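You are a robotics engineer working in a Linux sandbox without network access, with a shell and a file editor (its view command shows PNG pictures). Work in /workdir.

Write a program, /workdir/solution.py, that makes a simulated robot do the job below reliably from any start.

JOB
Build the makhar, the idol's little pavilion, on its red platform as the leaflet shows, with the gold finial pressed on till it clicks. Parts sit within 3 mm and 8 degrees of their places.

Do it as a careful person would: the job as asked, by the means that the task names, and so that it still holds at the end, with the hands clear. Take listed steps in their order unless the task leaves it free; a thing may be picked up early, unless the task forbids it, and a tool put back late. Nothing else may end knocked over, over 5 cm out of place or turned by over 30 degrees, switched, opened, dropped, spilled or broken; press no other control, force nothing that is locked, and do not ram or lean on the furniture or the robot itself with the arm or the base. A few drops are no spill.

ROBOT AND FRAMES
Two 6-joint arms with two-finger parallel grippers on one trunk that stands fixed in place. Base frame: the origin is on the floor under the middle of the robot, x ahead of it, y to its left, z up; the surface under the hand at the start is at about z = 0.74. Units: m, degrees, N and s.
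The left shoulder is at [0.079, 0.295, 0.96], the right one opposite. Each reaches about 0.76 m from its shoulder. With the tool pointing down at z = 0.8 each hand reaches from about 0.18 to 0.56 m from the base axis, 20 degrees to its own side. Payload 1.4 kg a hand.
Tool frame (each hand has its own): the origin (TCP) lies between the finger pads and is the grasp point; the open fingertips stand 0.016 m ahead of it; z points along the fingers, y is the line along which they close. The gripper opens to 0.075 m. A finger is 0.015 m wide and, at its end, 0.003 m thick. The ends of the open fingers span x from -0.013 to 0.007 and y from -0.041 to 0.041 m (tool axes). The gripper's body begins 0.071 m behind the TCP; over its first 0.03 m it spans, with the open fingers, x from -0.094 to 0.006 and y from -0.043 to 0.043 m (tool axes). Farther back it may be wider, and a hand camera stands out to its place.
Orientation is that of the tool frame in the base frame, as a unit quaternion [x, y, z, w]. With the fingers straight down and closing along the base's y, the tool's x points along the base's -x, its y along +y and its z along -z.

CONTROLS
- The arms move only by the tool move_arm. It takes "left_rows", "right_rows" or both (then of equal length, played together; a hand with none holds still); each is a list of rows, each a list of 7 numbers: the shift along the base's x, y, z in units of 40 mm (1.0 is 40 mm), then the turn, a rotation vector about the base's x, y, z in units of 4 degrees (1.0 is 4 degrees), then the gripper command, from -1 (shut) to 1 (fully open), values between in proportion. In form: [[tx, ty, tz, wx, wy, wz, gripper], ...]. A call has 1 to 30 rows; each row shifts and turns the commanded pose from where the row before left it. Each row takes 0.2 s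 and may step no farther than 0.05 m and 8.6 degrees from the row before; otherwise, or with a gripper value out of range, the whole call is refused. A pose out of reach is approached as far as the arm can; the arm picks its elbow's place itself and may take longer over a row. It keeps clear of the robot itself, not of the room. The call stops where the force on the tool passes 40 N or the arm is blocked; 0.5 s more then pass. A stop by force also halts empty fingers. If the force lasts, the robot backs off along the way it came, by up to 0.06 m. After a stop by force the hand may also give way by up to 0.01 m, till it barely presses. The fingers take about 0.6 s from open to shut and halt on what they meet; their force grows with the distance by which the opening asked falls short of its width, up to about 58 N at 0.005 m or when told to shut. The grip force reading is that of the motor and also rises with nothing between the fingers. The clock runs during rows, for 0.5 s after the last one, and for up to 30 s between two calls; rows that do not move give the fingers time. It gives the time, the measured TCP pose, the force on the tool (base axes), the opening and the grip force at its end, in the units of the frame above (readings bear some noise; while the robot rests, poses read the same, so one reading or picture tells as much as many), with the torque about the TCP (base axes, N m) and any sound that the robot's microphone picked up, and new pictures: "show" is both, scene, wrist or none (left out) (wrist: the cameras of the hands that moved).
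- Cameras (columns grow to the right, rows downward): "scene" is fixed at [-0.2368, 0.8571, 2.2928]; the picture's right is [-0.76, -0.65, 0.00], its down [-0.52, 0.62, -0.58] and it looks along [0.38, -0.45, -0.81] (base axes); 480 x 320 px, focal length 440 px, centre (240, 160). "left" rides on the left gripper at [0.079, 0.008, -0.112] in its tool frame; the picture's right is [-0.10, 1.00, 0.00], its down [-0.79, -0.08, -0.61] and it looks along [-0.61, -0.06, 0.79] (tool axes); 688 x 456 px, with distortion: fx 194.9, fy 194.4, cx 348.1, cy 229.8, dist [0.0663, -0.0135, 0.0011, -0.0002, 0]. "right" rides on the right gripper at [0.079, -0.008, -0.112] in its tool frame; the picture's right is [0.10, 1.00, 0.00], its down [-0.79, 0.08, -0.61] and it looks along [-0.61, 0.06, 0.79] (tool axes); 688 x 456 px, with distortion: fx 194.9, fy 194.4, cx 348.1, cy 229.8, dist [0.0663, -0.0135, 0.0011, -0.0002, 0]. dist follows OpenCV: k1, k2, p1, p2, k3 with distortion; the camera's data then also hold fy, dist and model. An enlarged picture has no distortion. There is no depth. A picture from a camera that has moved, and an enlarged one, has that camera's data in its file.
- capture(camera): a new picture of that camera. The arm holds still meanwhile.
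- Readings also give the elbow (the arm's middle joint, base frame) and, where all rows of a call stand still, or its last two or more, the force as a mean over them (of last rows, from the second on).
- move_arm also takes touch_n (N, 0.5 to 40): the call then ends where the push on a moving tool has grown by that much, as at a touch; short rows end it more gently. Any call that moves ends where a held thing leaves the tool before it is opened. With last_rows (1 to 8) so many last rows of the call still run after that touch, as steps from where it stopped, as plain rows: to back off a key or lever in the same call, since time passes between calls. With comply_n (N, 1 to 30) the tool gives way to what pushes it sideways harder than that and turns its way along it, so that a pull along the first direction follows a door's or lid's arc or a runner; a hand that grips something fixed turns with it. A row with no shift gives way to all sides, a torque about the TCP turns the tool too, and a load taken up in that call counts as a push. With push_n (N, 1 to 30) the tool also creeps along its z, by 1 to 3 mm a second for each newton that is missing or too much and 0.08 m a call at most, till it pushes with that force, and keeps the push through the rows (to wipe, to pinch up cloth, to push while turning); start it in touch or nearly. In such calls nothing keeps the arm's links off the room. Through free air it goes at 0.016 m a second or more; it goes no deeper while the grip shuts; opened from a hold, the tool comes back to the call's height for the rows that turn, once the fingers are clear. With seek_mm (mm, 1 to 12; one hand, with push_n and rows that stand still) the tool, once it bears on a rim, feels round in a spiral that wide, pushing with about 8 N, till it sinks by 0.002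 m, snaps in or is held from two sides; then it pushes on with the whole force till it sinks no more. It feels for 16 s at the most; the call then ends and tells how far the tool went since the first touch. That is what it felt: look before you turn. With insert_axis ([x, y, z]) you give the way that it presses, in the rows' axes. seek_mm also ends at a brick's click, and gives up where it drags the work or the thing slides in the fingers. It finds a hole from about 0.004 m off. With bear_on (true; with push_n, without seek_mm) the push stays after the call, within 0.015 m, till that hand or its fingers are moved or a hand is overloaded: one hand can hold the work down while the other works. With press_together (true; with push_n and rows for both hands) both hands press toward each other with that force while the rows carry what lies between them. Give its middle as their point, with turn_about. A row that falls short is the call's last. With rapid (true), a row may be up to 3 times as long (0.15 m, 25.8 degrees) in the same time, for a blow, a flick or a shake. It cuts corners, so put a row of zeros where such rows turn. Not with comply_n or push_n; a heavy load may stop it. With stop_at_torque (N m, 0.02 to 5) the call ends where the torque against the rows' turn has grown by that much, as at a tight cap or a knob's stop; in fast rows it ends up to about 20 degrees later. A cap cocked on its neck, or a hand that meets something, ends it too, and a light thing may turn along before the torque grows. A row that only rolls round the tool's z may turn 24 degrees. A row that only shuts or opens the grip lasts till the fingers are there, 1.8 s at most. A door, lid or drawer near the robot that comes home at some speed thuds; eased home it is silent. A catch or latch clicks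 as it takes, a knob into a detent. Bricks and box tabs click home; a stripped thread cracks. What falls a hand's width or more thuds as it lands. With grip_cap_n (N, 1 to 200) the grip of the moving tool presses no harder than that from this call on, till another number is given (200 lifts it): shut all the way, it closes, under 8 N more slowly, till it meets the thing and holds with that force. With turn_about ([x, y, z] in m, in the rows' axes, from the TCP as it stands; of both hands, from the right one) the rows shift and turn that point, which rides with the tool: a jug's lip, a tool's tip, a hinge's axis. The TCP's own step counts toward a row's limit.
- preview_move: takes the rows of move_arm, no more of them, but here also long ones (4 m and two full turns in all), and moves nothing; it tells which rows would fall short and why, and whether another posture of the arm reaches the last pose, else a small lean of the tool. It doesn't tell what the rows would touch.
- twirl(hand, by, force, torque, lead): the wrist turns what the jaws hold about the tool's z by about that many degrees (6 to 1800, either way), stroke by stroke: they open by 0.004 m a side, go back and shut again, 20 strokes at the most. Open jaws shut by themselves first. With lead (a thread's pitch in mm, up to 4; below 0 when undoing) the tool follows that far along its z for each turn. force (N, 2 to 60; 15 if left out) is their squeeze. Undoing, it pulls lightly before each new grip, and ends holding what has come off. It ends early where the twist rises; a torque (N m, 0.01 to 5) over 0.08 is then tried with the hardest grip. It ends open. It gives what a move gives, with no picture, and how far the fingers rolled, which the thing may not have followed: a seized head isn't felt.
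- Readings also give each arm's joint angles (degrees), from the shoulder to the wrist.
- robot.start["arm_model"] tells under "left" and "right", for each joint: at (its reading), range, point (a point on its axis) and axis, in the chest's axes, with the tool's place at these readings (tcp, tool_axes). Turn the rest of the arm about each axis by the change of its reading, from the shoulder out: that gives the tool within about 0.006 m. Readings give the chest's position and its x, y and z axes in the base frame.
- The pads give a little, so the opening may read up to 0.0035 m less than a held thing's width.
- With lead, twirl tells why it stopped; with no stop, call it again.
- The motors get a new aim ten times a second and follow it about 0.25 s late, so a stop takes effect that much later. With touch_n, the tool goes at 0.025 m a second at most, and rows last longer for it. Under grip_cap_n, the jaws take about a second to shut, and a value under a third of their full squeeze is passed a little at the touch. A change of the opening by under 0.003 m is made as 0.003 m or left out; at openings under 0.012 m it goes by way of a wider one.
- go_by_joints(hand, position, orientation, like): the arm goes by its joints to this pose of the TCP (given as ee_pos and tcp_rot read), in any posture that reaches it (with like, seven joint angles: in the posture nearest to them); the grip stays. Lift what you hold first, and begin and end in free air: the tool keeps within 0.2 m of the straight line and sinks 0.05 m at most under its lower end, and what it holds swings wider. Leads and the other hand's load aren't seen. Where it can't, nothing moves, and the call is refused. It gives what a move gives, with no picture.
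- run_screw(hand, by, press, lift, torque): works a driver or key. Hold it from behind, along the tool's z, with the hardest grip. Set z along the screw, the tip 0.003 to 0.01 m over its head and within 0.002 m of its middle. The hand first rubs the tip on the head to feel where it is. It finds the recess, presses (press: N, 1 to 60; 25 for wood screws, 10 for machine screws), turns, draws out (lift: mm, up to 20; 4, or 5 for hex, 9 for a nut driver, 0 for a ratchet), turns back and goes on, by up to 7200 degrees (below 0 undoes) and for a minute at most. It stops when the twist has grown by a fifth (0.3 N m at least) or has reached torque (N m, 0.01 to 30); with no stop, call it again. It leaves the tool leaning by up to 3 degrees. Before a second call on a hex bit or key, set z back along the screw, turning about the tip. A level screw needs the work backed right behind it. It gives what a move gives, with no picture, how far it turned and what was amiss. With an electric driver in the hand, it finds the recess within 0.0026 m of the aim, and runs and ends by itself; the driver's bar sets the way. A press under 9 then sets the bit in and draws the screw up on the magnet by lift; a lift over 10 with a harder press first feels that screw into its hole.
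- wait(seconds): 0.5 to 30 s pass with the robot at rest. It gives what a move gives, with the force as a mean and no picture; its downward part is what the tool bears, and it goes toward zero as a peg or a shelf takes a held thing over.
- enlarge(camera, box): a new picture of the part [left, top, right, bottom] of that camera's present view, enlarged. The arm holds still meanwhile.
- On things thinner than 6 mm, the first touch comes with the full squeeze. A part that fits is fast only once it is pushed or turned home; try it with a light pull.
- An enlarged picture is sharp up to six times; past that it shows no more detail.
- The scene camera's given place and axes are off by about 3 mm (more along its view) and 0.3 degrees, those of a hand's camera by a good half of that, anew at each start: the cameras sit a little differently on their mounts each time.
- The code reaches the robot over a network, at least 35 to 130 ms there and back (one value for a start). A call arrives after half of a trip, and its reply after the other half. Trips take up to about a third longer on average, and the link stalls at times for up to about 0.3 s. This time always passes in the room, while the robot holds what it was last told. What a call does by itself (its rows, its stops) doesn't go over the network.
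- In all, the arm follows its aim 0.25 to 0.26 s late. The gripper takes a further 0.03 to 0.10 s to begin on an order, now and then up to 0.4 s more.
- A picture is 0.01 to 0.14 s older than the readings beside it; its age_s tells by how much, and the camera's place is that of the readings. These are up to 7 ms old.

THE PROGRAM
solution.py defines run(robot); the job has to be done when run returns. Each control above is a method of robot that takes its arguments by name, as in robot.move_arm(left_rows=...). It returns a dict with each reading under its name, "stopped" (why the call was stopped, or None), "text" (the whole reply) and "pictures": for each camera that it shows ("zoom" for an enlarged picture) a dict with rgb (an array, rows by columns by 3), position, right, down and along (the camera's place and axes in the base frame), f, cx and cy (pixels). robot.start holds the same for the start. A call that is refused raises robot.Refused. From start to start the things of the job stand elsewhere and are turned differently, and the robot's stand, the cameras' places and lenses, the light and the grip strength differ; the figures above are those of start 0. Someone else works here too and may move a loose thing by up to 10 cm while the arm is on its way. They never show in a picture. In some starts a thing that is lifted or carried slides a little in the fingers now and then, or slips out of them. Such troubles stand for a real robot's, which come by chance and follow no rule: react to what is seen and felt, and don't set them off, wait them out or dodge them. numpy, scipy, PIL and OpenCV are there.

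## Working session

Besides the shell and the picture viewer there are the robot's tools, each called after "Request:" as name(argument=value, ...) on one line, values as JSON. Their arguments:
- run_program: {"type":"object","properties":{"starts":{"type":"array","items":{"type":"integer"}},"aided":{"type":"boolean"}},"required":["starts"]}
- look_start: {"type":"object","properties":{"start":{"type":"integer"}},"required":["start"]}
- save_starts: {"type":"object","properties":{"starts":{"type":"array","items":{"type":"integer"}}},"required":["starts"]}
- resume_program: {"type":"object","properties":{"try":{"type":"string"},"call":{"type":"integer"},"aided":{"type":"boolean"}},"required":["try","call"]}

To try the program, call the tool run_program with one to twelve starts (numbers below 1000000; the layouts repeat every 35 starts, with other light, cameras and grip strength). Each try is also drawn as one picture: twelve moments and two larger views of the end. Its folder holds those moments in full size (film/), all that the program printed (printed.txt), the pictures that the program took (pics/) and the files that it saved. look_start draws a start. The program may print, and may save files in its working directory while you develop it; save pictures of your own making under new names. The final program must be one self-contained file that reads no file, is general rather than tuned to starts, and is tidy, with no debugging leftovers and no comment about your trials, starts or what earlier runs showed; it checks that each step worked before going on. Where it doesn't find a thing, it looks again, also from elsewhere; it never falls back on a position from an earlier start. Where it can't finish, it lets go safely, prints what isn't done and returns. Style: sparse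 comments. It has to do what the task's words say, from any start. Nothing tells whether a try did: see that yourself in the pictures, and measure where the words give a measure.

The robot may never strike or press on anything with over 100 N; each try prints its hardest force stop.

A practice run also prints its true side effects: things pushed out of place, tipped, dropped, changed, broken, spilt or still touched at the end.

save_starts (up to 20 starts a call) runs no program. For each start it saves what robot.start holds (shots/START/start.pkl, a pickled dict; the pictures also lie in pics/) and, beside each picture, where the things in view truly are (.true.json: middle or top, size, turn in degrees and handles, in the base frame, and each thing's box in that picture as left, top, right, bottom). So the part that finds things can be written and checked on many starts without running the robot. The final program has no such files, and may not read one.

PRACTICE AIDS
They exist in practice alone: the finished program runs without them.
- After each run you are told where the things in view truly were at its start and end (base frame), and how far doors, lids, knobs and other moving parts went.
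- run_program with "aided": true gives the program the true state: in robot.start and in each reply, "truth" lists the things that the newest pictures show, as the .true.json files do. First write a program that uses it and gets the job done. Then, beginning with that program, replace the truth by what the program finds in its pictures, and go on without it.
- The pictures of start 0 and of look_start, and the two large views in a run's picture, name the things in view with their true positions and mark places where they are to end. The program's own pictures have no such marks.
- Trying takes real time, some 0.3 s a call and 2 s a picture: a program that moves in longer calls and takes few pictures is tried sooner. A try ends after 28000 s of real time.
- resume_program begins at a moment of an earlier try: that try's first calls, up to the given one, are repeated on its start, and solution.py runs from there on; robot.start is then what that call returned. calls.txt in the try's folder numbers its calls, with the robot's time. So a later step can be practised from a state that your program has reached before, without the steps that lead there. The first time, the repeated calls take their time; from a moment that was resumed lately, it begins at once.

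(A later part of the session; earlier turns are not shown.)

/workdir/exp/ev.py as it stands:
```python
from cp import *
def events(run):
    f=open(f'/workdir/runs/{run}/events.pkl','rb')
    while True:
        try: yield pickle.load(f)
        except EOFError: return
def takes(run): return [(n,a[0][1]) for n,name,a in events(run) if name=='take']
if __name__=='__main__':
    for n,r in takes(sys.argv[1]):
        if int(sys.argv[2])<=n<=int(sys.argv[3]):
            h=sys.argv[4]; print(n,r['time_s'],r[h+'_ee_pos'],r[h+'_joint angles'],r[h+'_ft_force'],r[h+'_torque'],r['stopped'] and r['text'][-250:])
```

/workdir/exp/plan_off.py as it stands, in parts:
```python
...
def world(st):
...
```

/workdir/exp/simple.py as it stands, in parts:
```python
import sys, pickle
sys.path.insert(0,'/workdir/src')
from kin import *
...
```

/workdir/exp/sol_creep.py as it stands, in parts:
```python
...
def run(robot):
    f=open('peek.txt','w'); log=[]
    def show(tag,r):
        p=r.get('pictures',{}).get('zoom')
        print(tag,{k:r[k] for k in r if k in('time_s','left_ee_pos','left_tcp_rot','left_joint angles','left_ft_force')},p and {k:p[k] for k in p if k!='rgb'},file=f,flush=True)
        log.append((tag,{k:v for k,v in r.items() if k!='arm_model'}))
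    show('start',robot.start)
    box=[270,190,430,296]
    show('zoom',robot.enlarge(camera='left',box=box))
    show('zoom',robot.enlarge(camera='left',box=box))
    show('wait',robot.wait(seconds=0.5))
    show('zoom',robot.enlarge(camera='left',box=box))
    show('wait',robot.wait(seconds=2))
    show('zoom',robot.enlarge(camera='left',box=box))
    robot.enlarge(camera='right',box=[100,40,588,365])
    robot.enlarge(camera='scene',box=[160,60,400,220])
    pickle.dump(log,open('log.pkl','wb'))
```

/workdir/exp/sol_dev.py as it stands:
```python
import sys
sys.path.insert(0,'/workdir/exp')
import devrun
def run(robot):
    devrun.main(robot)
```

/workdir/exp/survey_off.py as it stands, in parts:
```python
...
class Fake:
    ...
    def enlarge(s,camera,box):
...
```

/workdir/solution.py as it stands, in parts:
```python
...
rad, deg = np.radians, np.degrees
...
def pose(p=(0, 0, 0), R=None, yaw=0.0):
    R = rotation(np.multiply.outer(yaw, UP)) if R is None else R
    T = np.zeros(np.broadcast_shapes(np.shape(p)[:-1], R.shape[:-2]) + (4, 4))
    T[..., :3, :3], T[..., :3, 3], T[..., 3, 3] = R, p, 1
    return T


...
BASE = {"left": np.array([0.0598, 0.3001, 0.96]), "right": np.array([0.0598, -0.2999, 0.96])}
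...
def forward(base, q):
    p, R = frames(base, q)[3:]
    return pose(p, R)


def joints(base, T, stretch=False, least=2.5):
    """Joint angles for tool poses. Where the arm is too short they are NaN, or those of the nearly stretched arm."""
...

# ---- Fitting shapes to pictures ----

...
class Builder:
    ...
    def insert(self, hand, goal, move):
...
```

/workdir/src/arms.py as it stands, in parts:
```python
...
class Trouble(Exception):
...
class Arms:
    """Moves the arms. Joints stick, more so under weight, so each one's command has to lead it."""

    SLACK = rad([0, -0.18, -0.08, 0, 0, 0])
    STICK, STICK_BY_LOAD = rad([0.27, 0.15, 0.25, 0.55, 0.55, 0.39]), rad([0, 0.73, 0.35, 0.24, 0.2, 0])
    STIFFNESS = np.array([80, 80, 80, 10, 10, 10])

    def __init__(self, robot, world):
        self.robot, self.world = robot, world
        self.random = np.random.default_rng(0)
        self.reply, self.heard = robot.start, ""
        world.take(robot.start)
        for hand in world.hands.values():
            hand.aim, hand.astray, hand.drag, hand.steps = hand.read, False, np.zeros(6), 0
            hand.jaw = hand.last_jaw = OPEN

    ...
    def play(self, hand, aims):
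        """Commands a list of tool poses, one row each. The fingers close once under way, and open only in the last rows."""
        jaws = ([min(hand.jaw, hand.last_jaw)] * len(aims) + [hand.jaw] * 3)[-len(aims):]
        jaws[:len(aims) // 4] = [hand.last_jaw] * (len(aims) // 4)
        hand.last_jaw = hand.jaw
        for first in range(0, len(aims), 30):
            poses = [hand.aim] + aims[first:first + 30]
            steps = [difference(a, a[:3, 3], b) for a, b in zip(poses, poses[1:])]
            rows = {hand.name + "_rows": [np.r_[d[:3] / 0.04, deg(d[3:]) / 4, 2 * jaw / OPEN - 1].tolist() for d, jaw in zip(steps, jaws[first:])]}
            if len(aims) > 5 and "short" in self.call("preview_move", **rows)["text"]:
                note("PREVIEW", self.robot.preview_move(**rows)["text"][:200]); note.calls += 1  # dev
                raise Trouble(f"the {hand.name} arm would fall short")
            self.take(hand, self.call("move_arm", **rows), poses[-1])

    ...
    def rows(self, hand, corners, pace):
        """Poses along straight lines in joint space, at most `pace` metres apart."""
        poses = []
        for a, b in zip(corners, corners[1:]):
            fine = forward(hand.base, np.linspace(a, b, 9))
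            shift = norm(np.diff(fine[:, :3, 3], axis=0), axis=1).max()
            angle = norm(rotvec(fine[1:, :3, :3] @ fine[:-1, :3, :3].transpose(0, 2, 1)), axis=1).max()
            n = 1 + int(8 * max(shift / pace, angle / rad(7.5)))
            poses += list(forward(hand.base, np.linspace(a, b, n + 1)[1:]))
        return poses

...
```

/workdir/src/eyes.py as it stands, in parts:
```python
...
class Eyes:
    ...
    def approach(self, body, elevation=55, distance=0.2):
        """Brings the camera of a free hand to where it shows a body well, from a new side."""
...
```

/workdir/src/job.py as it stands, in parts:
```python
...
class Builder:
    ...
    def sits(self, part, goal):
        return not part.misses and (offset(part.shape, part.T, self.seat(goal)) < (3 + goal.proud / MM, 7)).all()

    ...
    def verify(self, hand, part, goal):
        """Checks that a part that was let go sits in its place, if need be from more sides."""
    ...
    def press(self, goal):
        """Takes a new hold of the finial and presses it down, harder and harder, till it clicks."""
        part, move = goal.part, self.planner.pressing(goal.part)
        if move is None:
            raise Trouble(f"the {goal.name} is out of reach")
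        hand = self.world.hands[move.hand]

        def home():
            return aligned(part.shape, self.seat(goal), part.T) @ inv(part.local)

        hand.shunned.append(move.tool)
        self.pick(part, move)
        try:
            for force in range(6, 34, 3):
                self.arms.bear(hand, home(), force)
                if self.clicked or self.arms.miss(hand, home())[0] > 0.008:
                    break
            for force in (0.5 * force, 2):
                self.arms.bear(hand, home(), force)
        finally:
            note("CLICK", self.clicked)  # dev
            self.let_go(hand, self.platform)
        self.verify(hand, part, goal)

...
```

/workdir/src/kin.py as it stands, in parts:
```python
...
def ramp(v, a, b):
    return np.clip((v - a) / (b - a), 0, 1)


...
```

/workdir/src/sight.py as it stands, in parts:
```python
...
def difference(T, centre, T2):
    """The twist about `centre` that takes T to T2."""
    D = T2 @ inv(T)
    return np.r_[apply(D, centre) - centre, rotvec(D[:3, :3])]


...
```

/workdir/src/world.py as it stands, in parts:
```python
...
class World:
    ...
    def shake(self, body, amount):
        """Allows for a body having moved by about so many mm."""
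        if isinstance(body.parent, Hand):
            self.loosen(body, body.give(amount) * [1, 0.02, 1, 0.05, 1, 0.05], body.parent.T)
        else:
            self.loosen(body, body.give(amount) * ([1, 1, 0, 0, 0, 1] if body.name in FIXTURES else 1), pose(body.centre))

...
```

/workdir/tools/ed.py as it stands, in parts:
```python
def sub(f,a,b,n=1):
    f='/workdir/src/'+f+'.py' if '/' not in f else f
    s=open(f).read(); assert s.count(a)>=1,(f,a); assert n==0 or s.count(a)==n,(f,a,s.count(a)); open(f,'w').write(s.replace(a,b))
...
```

```bash
cd /workdir && cat > exp/sol_creep2.py <<'E'
import sys; sys.path.insert(0,'/workdir/src')
from sight import *
def run(robot):
    f=open('peek.txt','w'); base=BASE['left']; r=robot.start
    state={'aim':pose(r['left_ee_pos'],Rotation.from_quat(r['left_tcp_rot']).as_matrix())}
    def go(q,n,still=0):
        q0=joints(base,state['aim'],stretch=True)
        poses=[state['aim']]+list(forward(base,np.linspace(q0,rad(q),n+1)[1:])); poses+=[poses[-1]]*still
        rows=[np.r_[d[:3]/.04,deg(d[3:])/4,1].tolist() for a,b in zip(poses,poses[1:]) for d in [difference(a,a[:3,3],b)]]
        state['aim']=poses[-1]; return robot.move_arm(left_rows=rows)
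    def grey(): return cv2.cvtColor(robot.enlarge(camera='left',box=[240,60,440,190])['pictures']['zoom']['rgb'],cv2.COLOR_RGB2GRAY).astype(np.float32)
    def test(tag,A,B,n,still):
        t=go(A,20,2)['time_s']; r=go(B,n,still); a=grey(); w=robot.wait(seconds=.5); b=grey()
        s=cv2.phaseCorrelate(a,b,cv2.createHanningWindow(a.shape[::-1],cv2.CV_32F))
        print(tag,n,still,'dt %.1f'%(r['time_s']-t),'shift deg',np.round(np.array(s[0])/670*57.3,2),'%.2f'%s[1],r['left_joint angles'],np.round(np.subtract(w['left_joint angles'],r['left_joint angles']),1),r['stopped'],file=f,flush=True)
    go([-28,25,34,84,0,3],6); go([5,25,34,84,0,3],14)
    A,B=[5,-4,117,4,0,3],[5,36,34,84,0,3]
    for n,still in ((10,0),(10,1),(10,3),(14,0),(20,0),(8,0),(8,3)): test('AB',A,B,n,still)
    test('BA',B,A,10,0)
    test('bent',[5,-24,140,4,0,3],[5,16,60,84,0,3],10,0)
    test('stretch',[5,20,60,60,0,3],[5,40,24,76,0,3],5,0)
    test('stretch',[5,20,60,60,0,3],[5,40,24,76,0,3],10,0)
    test('step',[5,35,36,70,0,3],[5,40,24,76,0,3],2,0)
    test('pitch',[5,10,80,0,0,3],[5,10,80,60,0,3],8,0)
E
cp exp/sol_creep2.py solution.py
```

```text
(no output)
```

Request:
resume_program(try="056_start359", call=1014)

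```text
start 359: the program ran to its end; ended at 1069 s after 67 calls; force stops 0; side effects: none; picture: runs/058_start359/film.png
truly, at the start (base frame, m): red platform middle [0.482, 0.07, 0.759], turned 15.0 degrees; yellow seat middle [0.354, 0.246, 0.76], turned 57.0 degrees; green back panel middle [0.533, -0.335, 0.812], turned 0.0 degrees; green railing middle [0.488, -0.125, 0.779], turned -90.0 degrees; green railing middle [0.488, -0.225, 0.779], turned -90.0 degrees; cream pillar middle [0.66, -0.345, 0.859], turned -90.0 degrees; cream pillar middle [0.66, -0.265, 0.859], turned -90.0 degrees; cream pillar middle [0.66, -0.185, 0.859], turned -90.0 degrees; cream pillar middle [0.66, -0.105, 0.859], turned -90.0 degrees; red beam middle [0.384, -0.175, 0.766], turned -90.0 degrees; orange arch middle [0.422, -0.288, 0.765], turned 4.0 degrees; red beam middle [0.438, -0.175, 0.766], turned -90.0 degrees; orange arch middle [0.599, -0.18, 0.783], turned -90.0 degrees; red roof middle [0.593, 0.315, 0.794], turned -90.0 degrees; yellow corner dome middle [0.576, 0.45, 0.768], turned 160.0 degrees; yellow corner dome middle [0.394, 0.472, 0.768], turned 67.0 degrees
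truly, at the end (base frame, m): red platform middle [0.482, 0.07, 0.759], turned 15.0 degrees; yellow seat middle [0.481, 0.074, 0.777], turned 15.0 degrees; green back panel middle [0.469, 0.123, 0.816], turned 15.0 degrees; green railing middle [0.558, 0.09, 0.783], turned -75.0 degrees; green railing middle [0.407, 0.049, 0.783], turned 105.0 degrees; cream pillar middle [0.422, -0.004, 0.857], turned -87.0 degrees; cream pillar middle [0.572, 0.037, 0.857], turned -61.0 degrees; cream pillar middle [0.393, 0.103, 0.857], turned -58.0 degrees; cream pillar middle [0.544, 0.143, 0.857], turned -34.0 degrees; red beam middle [0.407, 0.05, 0.924], turned -75.0 degrees; red beam middle [0.558, 0.09, 0.924], turned -75.0 degrees; orange arch middle [0.468, 0.123, 0.915], turned -165.0 degrees; red roof middle [0.483, 0.069, 0.984], turned -165.0 degrees; yellow corner dome middle [0.573, 0.037, 0.964], turned 131.0 degrees; yellow corner dome middle [0.422, -0.004, 0.964], turned 172.0 degrees; yellow corner dome middle [0.544, 0.143, 0.964], turned -126.0 degrees
```

```bash
cd /workdir && cp keep/solution056.py solution.py; cat runs/058_start359/peek.txt | cut -c1-300
```

```text
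AB 10 0 dt 2.6 shift deg [0.46 2.73] 0.52 [-4.7, 35.6, 0.0, 35.3, 82.7, 90.5, -3.0] [-0.1 -0.1  0.   0.2  0.   0.   0. ] None
AB 10 1 dt 2.9 shift deg [0.26 1.59] 0.83 [-4.8, 36.5, 0.0, 32.8, 83.8, 90.4, -3.0] [0.  0.  0.  0.5 0.  0.1 0. ] None
AB 10 3 dt 3.1 shift deg [0.01 0.03] 0.95 [-4.7, 36.8, 0.0, 32.6, 84.1, 90.5, -3.0] [0. 0. 0. 0. 0. 0. 0.] None
AB 14 0 dt 3.3 shift deg [0.23 1.4 ] 0.85 [-4.8, 36.6, 0.0, 33.0, 84.2, 90.4, -3.0] [ 0.   0.   0.  -0.5  0.   0.   0. ] None
AB 20 0 dt 4.5 shift deg [0.03 0.2 ] 0.93 [-4.8, 36.6, 0.0, 33.1, 83.9, 90.5, -3.0] [0.  0.  0.  0.2 0.1 0.  0. ] None
AB 8 0 dt 2.1 shift deg [0.71 4.03] 0.45 [-4.9, 36.5, 0.0, 34.2, 84.1, 90.4, -3.0] [ 0.1 -0.1  0.  -0.6  0.   0.1  0. ] None
AB 8 3 dt 2.7 shift deg [0.53 3.16] 0.57 [-4.8, 38.8, 0.0, 29.7, 86.4, 90.5, -3.0] [0.  0.  0.  0.4 0.  0.  0. ] None
BA 10 0 dt 2.5 shift deg [0.01 0.01] 0.94 [-4.5, -2.0, 0.0, 116.0, 4.7, 90.9, -2.9] [-0.1  0.   0.   0.   0.   0.   0. ] None
bent 10 0 dt 2.6 shift deg [-0.02 -0.08] 0.89 [-4.5, 16.2, 0.0, 60.9, 83.4, 90.6, -2.9] [-0.1  0.1  0.  -0.2  0.  -0.1 -0.1] None
stretch 5 0 dt 1.7 shift deg [1.28 8.09] 0.19 [-4.6, 42.4, 0.0, 21.7, 78.2, 90.7, -3.0] [-0.1  1.1  0.  -0.6  0.2 -0.1  0. ] None
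stretch 10 0 dt 2.5 shift deg [1.52 9.22] 0.14 [-4.7, 42.4, 0.0, 21.3, 78.1, 90.6, -3.0] [ 0.   0.7  0.  -0.8  0.2  0.   0. ] None
step 2 0 dt 1.0 shift deg [1.02 5.56] 0.35 [-4.8, 43.5, 0.0, 19.7, 78.9, 90.6, -3.0] [ 0.1  1.8  0.  -2.   1.3  0.1  0. ] None
pitch 8 0 dt 2.2 shift deg [0.   0.01] 0.96 [-4.6, 11.7, 0.0, 79.1, 59.3, 90.7, -3.0] [ 0.1  0.   0.   0.   0.  -0.1  0. ] None
```

```bash
cd /workdir; python - <<'E'
s=open('exp/sol_creep2.py').read()
s=s[:s.index("    A,B=[5,-4")]+'''    A,B=[5,20,60,60,0,3],[5,40,24,76,0,3]
    go(A,10,2); go(B,10)
    for k in range(3):
        robot.enlarge(camera='right',box=[200,150,440,310]); robot.enlarge(camera='scene',box=[120,60,320,200]); robot.enlarge(camera='left',box=[70,0,618,363]); r=robot.wait(seconds=.5)
        print(r['left_joint angles'],r['left_ee_pos'],r['left_ft_force'],file=f)
    for n,still in ((10,3),(10,6),(10,10),(20,0),(30,0)): test('stretch',A,B,n,still)
    for e in (44,38,34,30,27): test('to %d'%e,[5,35-e/2,e+30,55,0,3],[5,52-e/2,e,70,0,3],5,0)
    for e in (38,34,30,27): test('step to %d'%e,[5,49-e/2,e+6,67,0,3],[5,52-e/2,e,70,0,3],2,0)
    for e in (30,24): test('back from %d'%e,[5,52-e/2,e,70,0,3],[5,49-e/2,e+6,67,0,3],2,0)
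    for e in (30,24): test('down at %d'%e,[5,46-e/2,e,76,0,3],[5,52-e/2,e,70,0,3],3,0)
    for e in (30,24): test('up at %d'%e,[5,52-e/2,e,70,0,3],[5,46-e/2,e,76,0,3],3,0)
'''
s=s.replace("t=go(A,20,2)['time_s']","go(A,20,2); t=robot.wait(seconds=.5)['time_s']")
open('exp/sol_creep3.py','w').write(s)
E
cp exp/sol_creep3.py solution.py
```

```text
(no output)
```

Request:
resume_program(try="056_start359", call=1014)

```text
start 359: the program ran to its end; ended at 1149 s after 136 calls; force stops 0; side effects: none; picture: runs/059_start359/film.png
truly, at the start (base frame, m): red platform middle [0.482, 0.07, 0.759], turned 15.0 degrees; yellow seat middle [0.354, 0.246, 0.76], turned 57.0 degrees; green back panel middle [0.533, -0.335, 0.812], turned 0.0 degrees; green railing middle [0.488, -0.125, 0.779], turned -90.0 degrees; green railing middle [0.488, -0.225, 0.779], turned -90.0 degrees; cream pillar middle [0.66, -0.345, 0.859], turned -90.0 degrees; cream pillar middle [0.66, -0.265, 0.859], turned -90.0 degrees; cream pillar middle [0.66, -0.185, 0.859], turned -90.0 degrees; cream pillar middle [0.66, -0.105, 0.859], turned -90.0 degrees; red beam middle [0.384, -0.175, 0.766], turned -90.0 degrees; orange arch middle [0.422, -0.288, 0.765], turned 4.0 degrees; red beam middle [0.438, -0.175, 0.766], turned -90.0 degrees; orange arch middle [0.599, -0.18, 0.783], turned -90.0 degrees; red roof middle [0.593, 0.315, 0.794], turned -90.0 degrees; yellow corner dome middle [0.576, 0.45, 0.768], turned 160.0 degrees; yellow corner dome middle [0.394, 0.472, 0.768], turned 67.0 degrees
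truly, at the end (base frame, m): red platform middle [0.482, 0.07, 0.759], turned 15.0 degrees; yellow seat middle [0.481, 0.074, 0.777], turned 15.0 degrees; green back panel middle [0.469, 0.123, 0.816], turned 15.0 degrees; green railing middle [0.558, 0.09, 0.783], turned -75.0 degrees; green railing middle [0.407, 0.049, 0.783], turned 105.0 degrees; cream pillar middle [0.422, -0.004, 0.857], turned -87.0 degrees; cream pillar middle [0.572, 0.037, 0.857], turned -61.0 degrees; cream pillar middle [0.393, 0.103, 0.857], turned -58.0 degrees; cream pillar middle [0.544, 0.143, 0.857], turned -34.0 degrees; red beam middle [0.407, 0.05, 0.924], turned -75.0 degrees; red beam middle [0.558, 0.09, 0.924], turned -75.0 degrees; orange arch middle [0.468, 0.123, 0.915], turned -165.0 degrees; red roof middle [0.483, 0.069, 0.984], turned -165.0 degrees; yellow corner dome middle [0.573, 0.037, 0.964], turned 131.0 degrees; yellow corner dome middle [0.422, -0.004, 0.964], turned 172.0 degrees; yellow corner dome middle [0.544, 0.143, 0.964], turned -126.0 degrees
```

```bash
cd /workdir && cp keep/solution056.py solution.py; cat runs/059_start359/peek.txt | cut -c1-200; python - <<'E'
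import cv2,numpy as np,glob
fs=sorted(glob.glob('runs/059_start359/pics/*_zoom.png'))[:9]
ims=[cv2.resize(cv2.imread(f),(560,372)) for f in fs]
rows=[np.hstack([ims[k],ims[3+k],cv2.addWeighted(ims[k],.5,ims[3+k],.5,0)]) for k in range(3)]
cv2.imwrite('/tmp/a.png',np.vstack(rows))
E
```

```text
[-4.7, 41.0, 0.0, 23.8, 76.8, 90.8, -2.8] [0.5622, 0.3457, 1.1018] [5.8, -0.2, 4.4]
[-4.7, 41.0, 0.0, 23.9, 76.8, 90.8, -2.8] [0.5621, 0.3458, 1.1018] [6.0, 0.5, 4.1]
[-4.7, 41.0, 0.0, 23.9, 76.8, 90.8, -2.8] [0.5621, 0.3458, 1.1017] [5.8, 1.0, 4.1]
stretch 10 3 dt 3.1 shift deg [0.31 1.52] 0.83 [-4.7, 40.4, 0.0, 24.0, 76.2, 90.8, -2.8] [ 0.   0.5  0.  -0.5  0.5  0.   0. ] None
stretch 10 6 dt 3.8 shift deg [0.   0.02] 0.95 [-4.8, 40.3, 0.0, 23.9, 76.5, 90.8, -2.8] [0. 0. 0. 0. 0. 0. 0.] None
stretch 10 10 dt 4.6 shift deg [-0.    0.01] 0.95 [-4.8, 41.6, 0.0, 22.8, 77.5, 90.8, -2.9] [0. 0. 0. 0. 0. 0. 0.] None
stretch 20 0 dt 4.6 shift deg [0.28 1.4 ] 0.81 [-4.8, 40.0, 0.0, 23.9, 76.2, 90.8, -2.9] [0. 0. 0. 0. 0. 0. 0.] None
stretch 30 0 dt 6.6 shift deg [0.08 0.41] 0.94 [-4.8, 40.8, 0.0, 22.2, 76.9, 90.8, -2.9] [ 0.   0.   0.   0.  -0.1  0.   0. ] None
to 44 5 0 dt 1.5 shift deg [-0.  0.] 0.96 [-4.8, 29.8, 0.0, 44.6, 69.2, 90.8, -3.0] [0. 0. 0. 0. 0. 0. 0.] None
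to 38 5 0 dt 1.6 shift deg [0.01 0.02] 0.95 [-4.8, 33.1, 0.0, 37.8, 69.7, 90.7, -3.0] [ 0.1 -0.1  0.  -0.2 -0.1  0.1  0. ] None
to 34 5 0 dt 1.5 shift deg [0.39 1.81] 0.64 [-4.7, 35.5, 0.0, 33.7, 70.0, 90.8, -3.0] [ 0.   0.   0.  -0.6  0.   0.   0. ] None
to 30 5 0 dt 1.7 shift deg [0.99 5.12] 0.20 [-4.7, 37.6, 0.0, 29.5, 70.3, 90.8, -3.1] [-0.1  0.   0.   0.2  0.   0.   0. ] None
to 27 5 0 dt 1.5 shift deg [1.1  5.86] 0.22 [-4.8, 38.2, 0.0, 28.3, 69.5, 90.8, -3.1] [ 0.   0.   0.  -0.4  0.   0.   0. ] None
step to 38 2 0 dt 1.0 shift deg [-0.01  0.  ] 0.95 [-4.8, 32.5, 0.0, 39.3, 68.8, 90.8, -3.1] [0. 0. 0. 0. 0. 0. 0.] None
step to 34 2 0 dt 1.0 shift deg [-0. -0.] 0.93 [-4.8, 34.7, 0.0, 35.3, 68.8, 90.8, -3.1] [ 0.  -0.1  0.   0.   0.   0.   0. ] None
step to 30 2 0 dt 1.1 shift deg [0.   0.02] 0.94 [-4.8, 36.3, 0.0, 31.4, 68.6, 90.8, -3.1] [ 0.1  0.   0.  -0.1  0.   0.   0. ] None
step to 27 2 0 dt 1.0 shift deg [0.43 2.25] 0.40 [-4.7, 40.2, 0.0, 25.1, 71.4, 90.9, -3.1] [ 0.   0.   0.  -1.1  0.   0.   0. ] None
back from 30 2 0 dt 0.9 shift deg [-0.4  -1.88] 0.73 [-4.6, 35.7, 0.0, 36.6, 66.8, 90.9, -3.1] [0.  0.  0.  0.3 0.  0.  0. ] None
back from 24 2 0 dt 1.0 shift deg [-0.99 -4.93] 0.23 [-4.7, 37.9, 0.0, 29.5, 66.3, 90.9, -3.1] [0.  0.  0.  0.2 0.  0.  0. ] None
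down at 30 3 0 dt 1.1 shift deg [-0.    0.02] 0.94 [-4.8, 37.8, 0.0, 28.7, 71.4, 90.8, -3.1] [ 0.1 -0.1  0.  -0.4  0.   0.1  0. ] None
down at 24 3 0 dt 1.2 shift deg [0.46 2.41] 0.50 [-4.8, 42.3, 0.0, 17.9, 73.6, 90.9, -3.1] [ 0.  -0.1  0.   0.6  0.   0.   0. ] None
up at 30 3 0 dt 1.1 shift deg [-0.02 -0.27] 0.97 [-4.7, 33.5, 0.0, 28.4, 75.8, 90.9, -3.1] [ 0.1 -0.3  0.   0.3 -0.1  0.   0. ] None
up at 24 3 0 dt 1.2 shift deg [-0.35 -2.84] 0.57 [-4.8, 33.4, 0.0, 26.3, 72.5, 90.9, -3.1] [ 0.  -0.1  0.   0.9  0.8  0.   0. ] None
```

View /tmp/a.png

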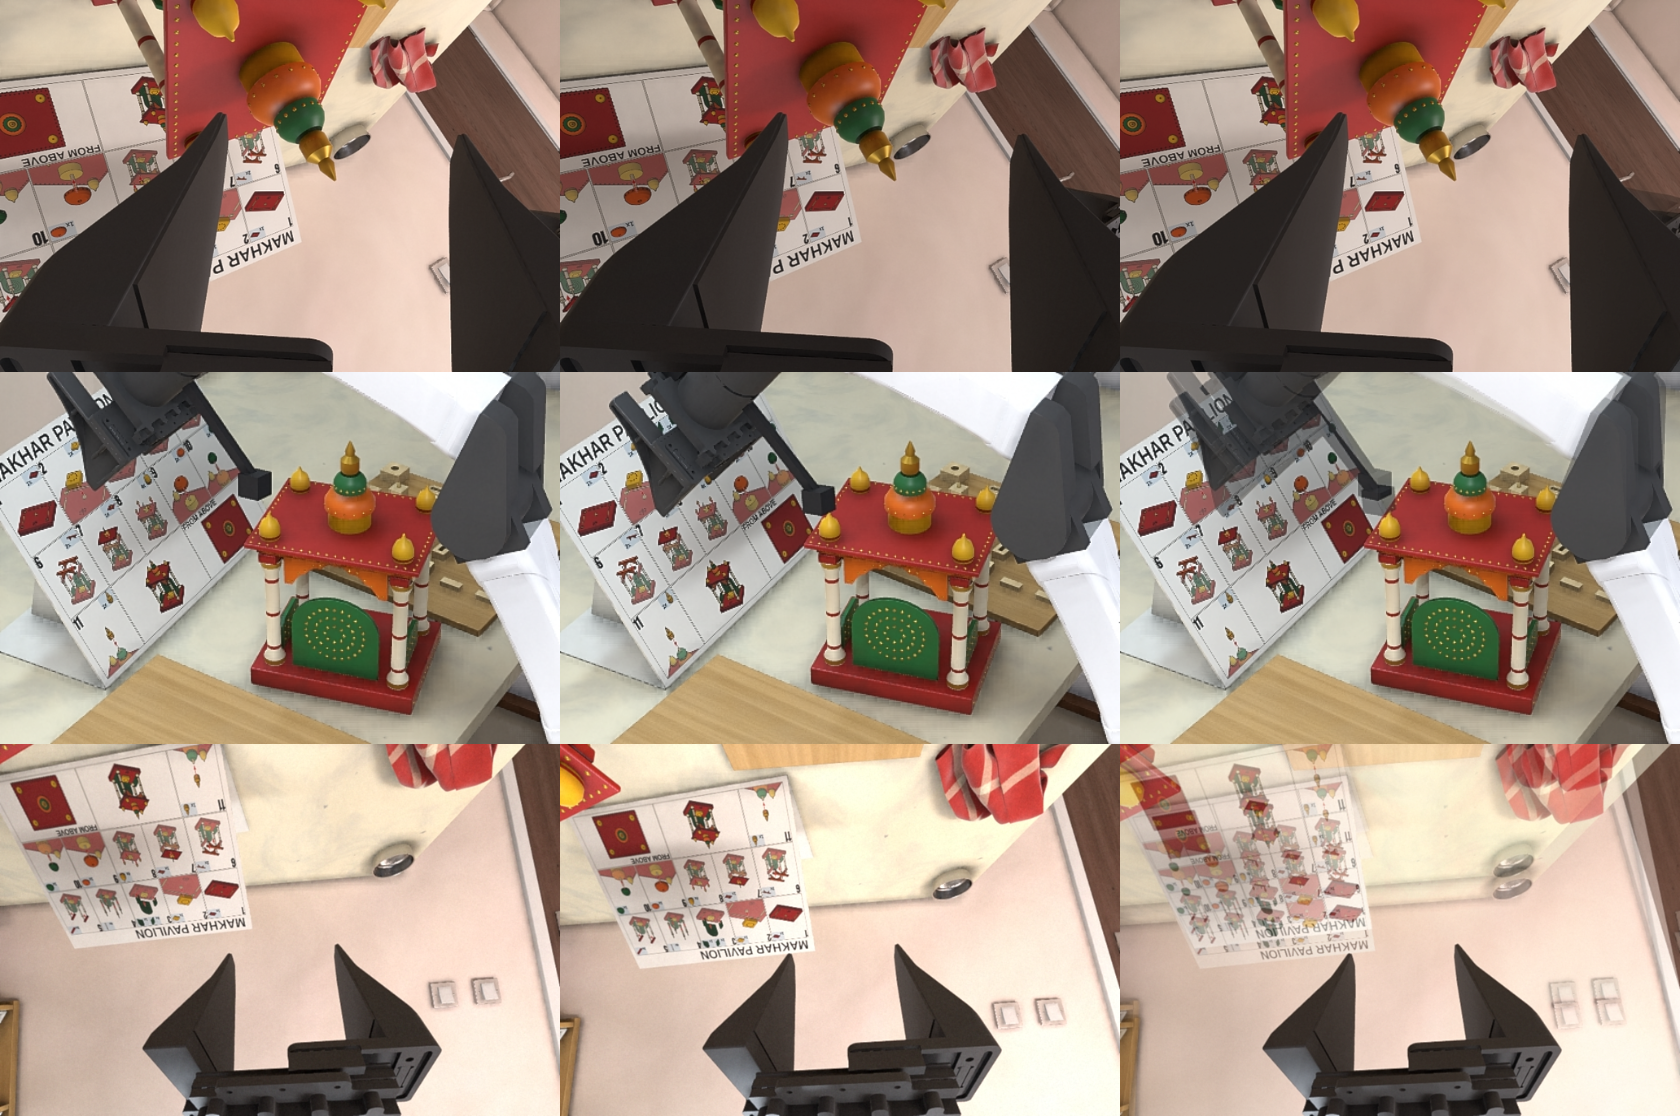

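```bash
cd /workdir; cat tools/ed.py; PYTHONPATH=tools python - <<'E'
from ed import *
sub('arms','''        """Commands a list of tool poses, one row each. The fingers close once under way, and open only in the last rows."""
''','''        """Commands a list of tool poses, one row each. The fingers close once under way, and open only in the last rows."""
        if joints(hand.base, np.array([hand.aim, *aims][-8:]), stretch=True)[:, 2].min() < self.STRAIGHT:
            aims = aims + aims[-1:] * 5
''')
sub('arms','''    STIFFNESS = np.array([80, 80, 80, 10, 10, 10])
''','''    STIFFNESS = np.array([80, 80, 80, 10, 10, 10])
    STRAIGHT = rad(42)  # with the elbow bent less, the hand trails its readings: it has to go slowly and settle
''')
sub('arms','''            n = 1 + int(8 * max(shift / pace, angle / rad(7.5)))
''','''            elbow = abs(b - a)[2] / rad(1 + 9 * ramp(min(a[2], b[2]), self.STRAIGHT - rad(6), self.STRAIGHT + rad(6)))
            n = 1 + int(max(8 * shift / pace, 8 * angle / rad(7.5), elbow))
''')
sub('job','''        if move is None:
            raise Trouble(f"the {goal.name} is out of reach")
        hand = self.world.hands[move.hand]

        def home():''','''        if move is None or not self.sits(part, goal):
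            self.world.shake(part, 2)
            return self.verify(self.eyes.approach(part, 25), part, goal)
        hand = self.world.hands[move.hand]

        def home():''')
E
cat > exp/stretch_stats.py <<'E'
from ev import *
import collections
S=collections.defaultdict(list)
for d in sorted(glob.glob('/workdir/runs/0[2-5]*_start*/events.pkl')):
    run=d.split('/')[-2]
    if run[:3] not in ('022','023','027','030','038','054'): continue
    try: tk=takes(run)
    except Exception: continue
    c=0; lo=99
    for (_,a),(_,b) in zip(tk,tk[1:]):
        for h in ('left','right'):
            e0,e1=a[h+'_joint angles'][3],b[h+'_joint angles'][3]
            c+=abs(min(e0,38)-min(e1,38))>4; lo=min(lo,e1)
    S[int(run.split('start')[1])%35].append((int(c),round(lo)))
for k in sorted(S): print(k,S[k])
E
PYTHONPATH=exp:src:$PYTHONPATH python exp/stretch_stats.py; grep -n "def strain" -A12 src/reach.py
```

```text
def sub(f,a,b,n=1):
    f='/workdir/src/'+f+'.py' if '/' not in f else f
    s=open(f).read(); assert s.count(a)>=1,(f,a); assert n==0 or s.count(a)==n,(f,a,s.count(a)); open(f,'w').write(s.replace(a,b))
def between(f,a,b,new):
    """replace from the start of a up to the start of b (None: the end)"""
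    f='/workdir/src/'+f+'.py' if '/' not in f else f
    s=open(f).read(); assert s.count(a)==1,(f,a,s.count(a)); i=s.index(a); j=len(s) if b is None else s.index(b,i+1); open(f,'w').write(s[:i]+new+s[j:])
1 [(3, 27), (4, 29)]
3 [(0, 41), (0, 40)]
4 [(0, 48), (0, 39)]
5 [(0, 46)]
6 [(0, 34)]
7 [(0, 41), (0, 36), (0, 38)]
8 [(0, 38), (0, 35)]
9 [(3, 25), (10, 23)]
10 [(0, 37), (0, 45)]
11 [(0, 38)]
12 [(2, 32), (0, 34)]
13 [(2, 28), (2, 31), (0, 36)]
14 [(0, 42), (0, 36)]
15 [(2, 33), (2, 28)]
16 [(2, 31), (2, 23)]
17 [(2, 33), (3, 27)]
18 [(0, 43), (0, 45)]
19 [(0, 38)]
20 [(0, 39), (1, 33), (0, 59)]
21 [(0, 49), (0, 46)]
22 [(0, 34), (4, 21)]
23 [(5, 18), (2, 33), (0, 39)]
24 [(4, 14), (0, 36), (2, 26)]
25 [(16, 17), (2, 32)]
26 [(2, 32), (0, 34)]
27 [(0, 35), (0, 28), (3, 31)]
28 [(0, 42), (2, 28)]
29 [(2, 32), (0, 36), (0, 37)]
30 [(0, 44), (0, 41)]
32 [(0, 36)]
33 [(4, 29)]
34 [(2, 30), (2, 33), (0, 35)]
89:def strain(q):
90-    """A cost that grows towards the joints' ends and the stretched elbow."""
91-    room = np.nan_to_num(deg(np.minimum(q - LOW, HIGH - q)), nan=-9) - [0, 0, 9, 0, 6, 0]
92-    cost = (ramp(room, np.array([20, 20, 40, 15, 30, 15]), 2) ** 2 * [1, 1, 2.5, 1, 1.5, 1]).sum(-1) + 3 * ramp(room[..., 2], 16, 2) ** 2
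93-    return np.where(room.min(-1) > 2, cost + 0.1 * np.nan_to_num(q[..., 4] ** 2 + 0.3 * q[..., 5] ** 2), np.inf)
94-
95-
96-def line(axis, values, z=0):
97-    return [v * axis + z * UP for v in values]
98-
99-
100-# closing line, width, contact points, how far the tips reach past them, extra cost
101-GRIPS = {
```

```bash
cd /workdir && python tools/build.py /tmp/built.py && cp exp/sol_dev.py solution.py
```

```text
2551 lines
```

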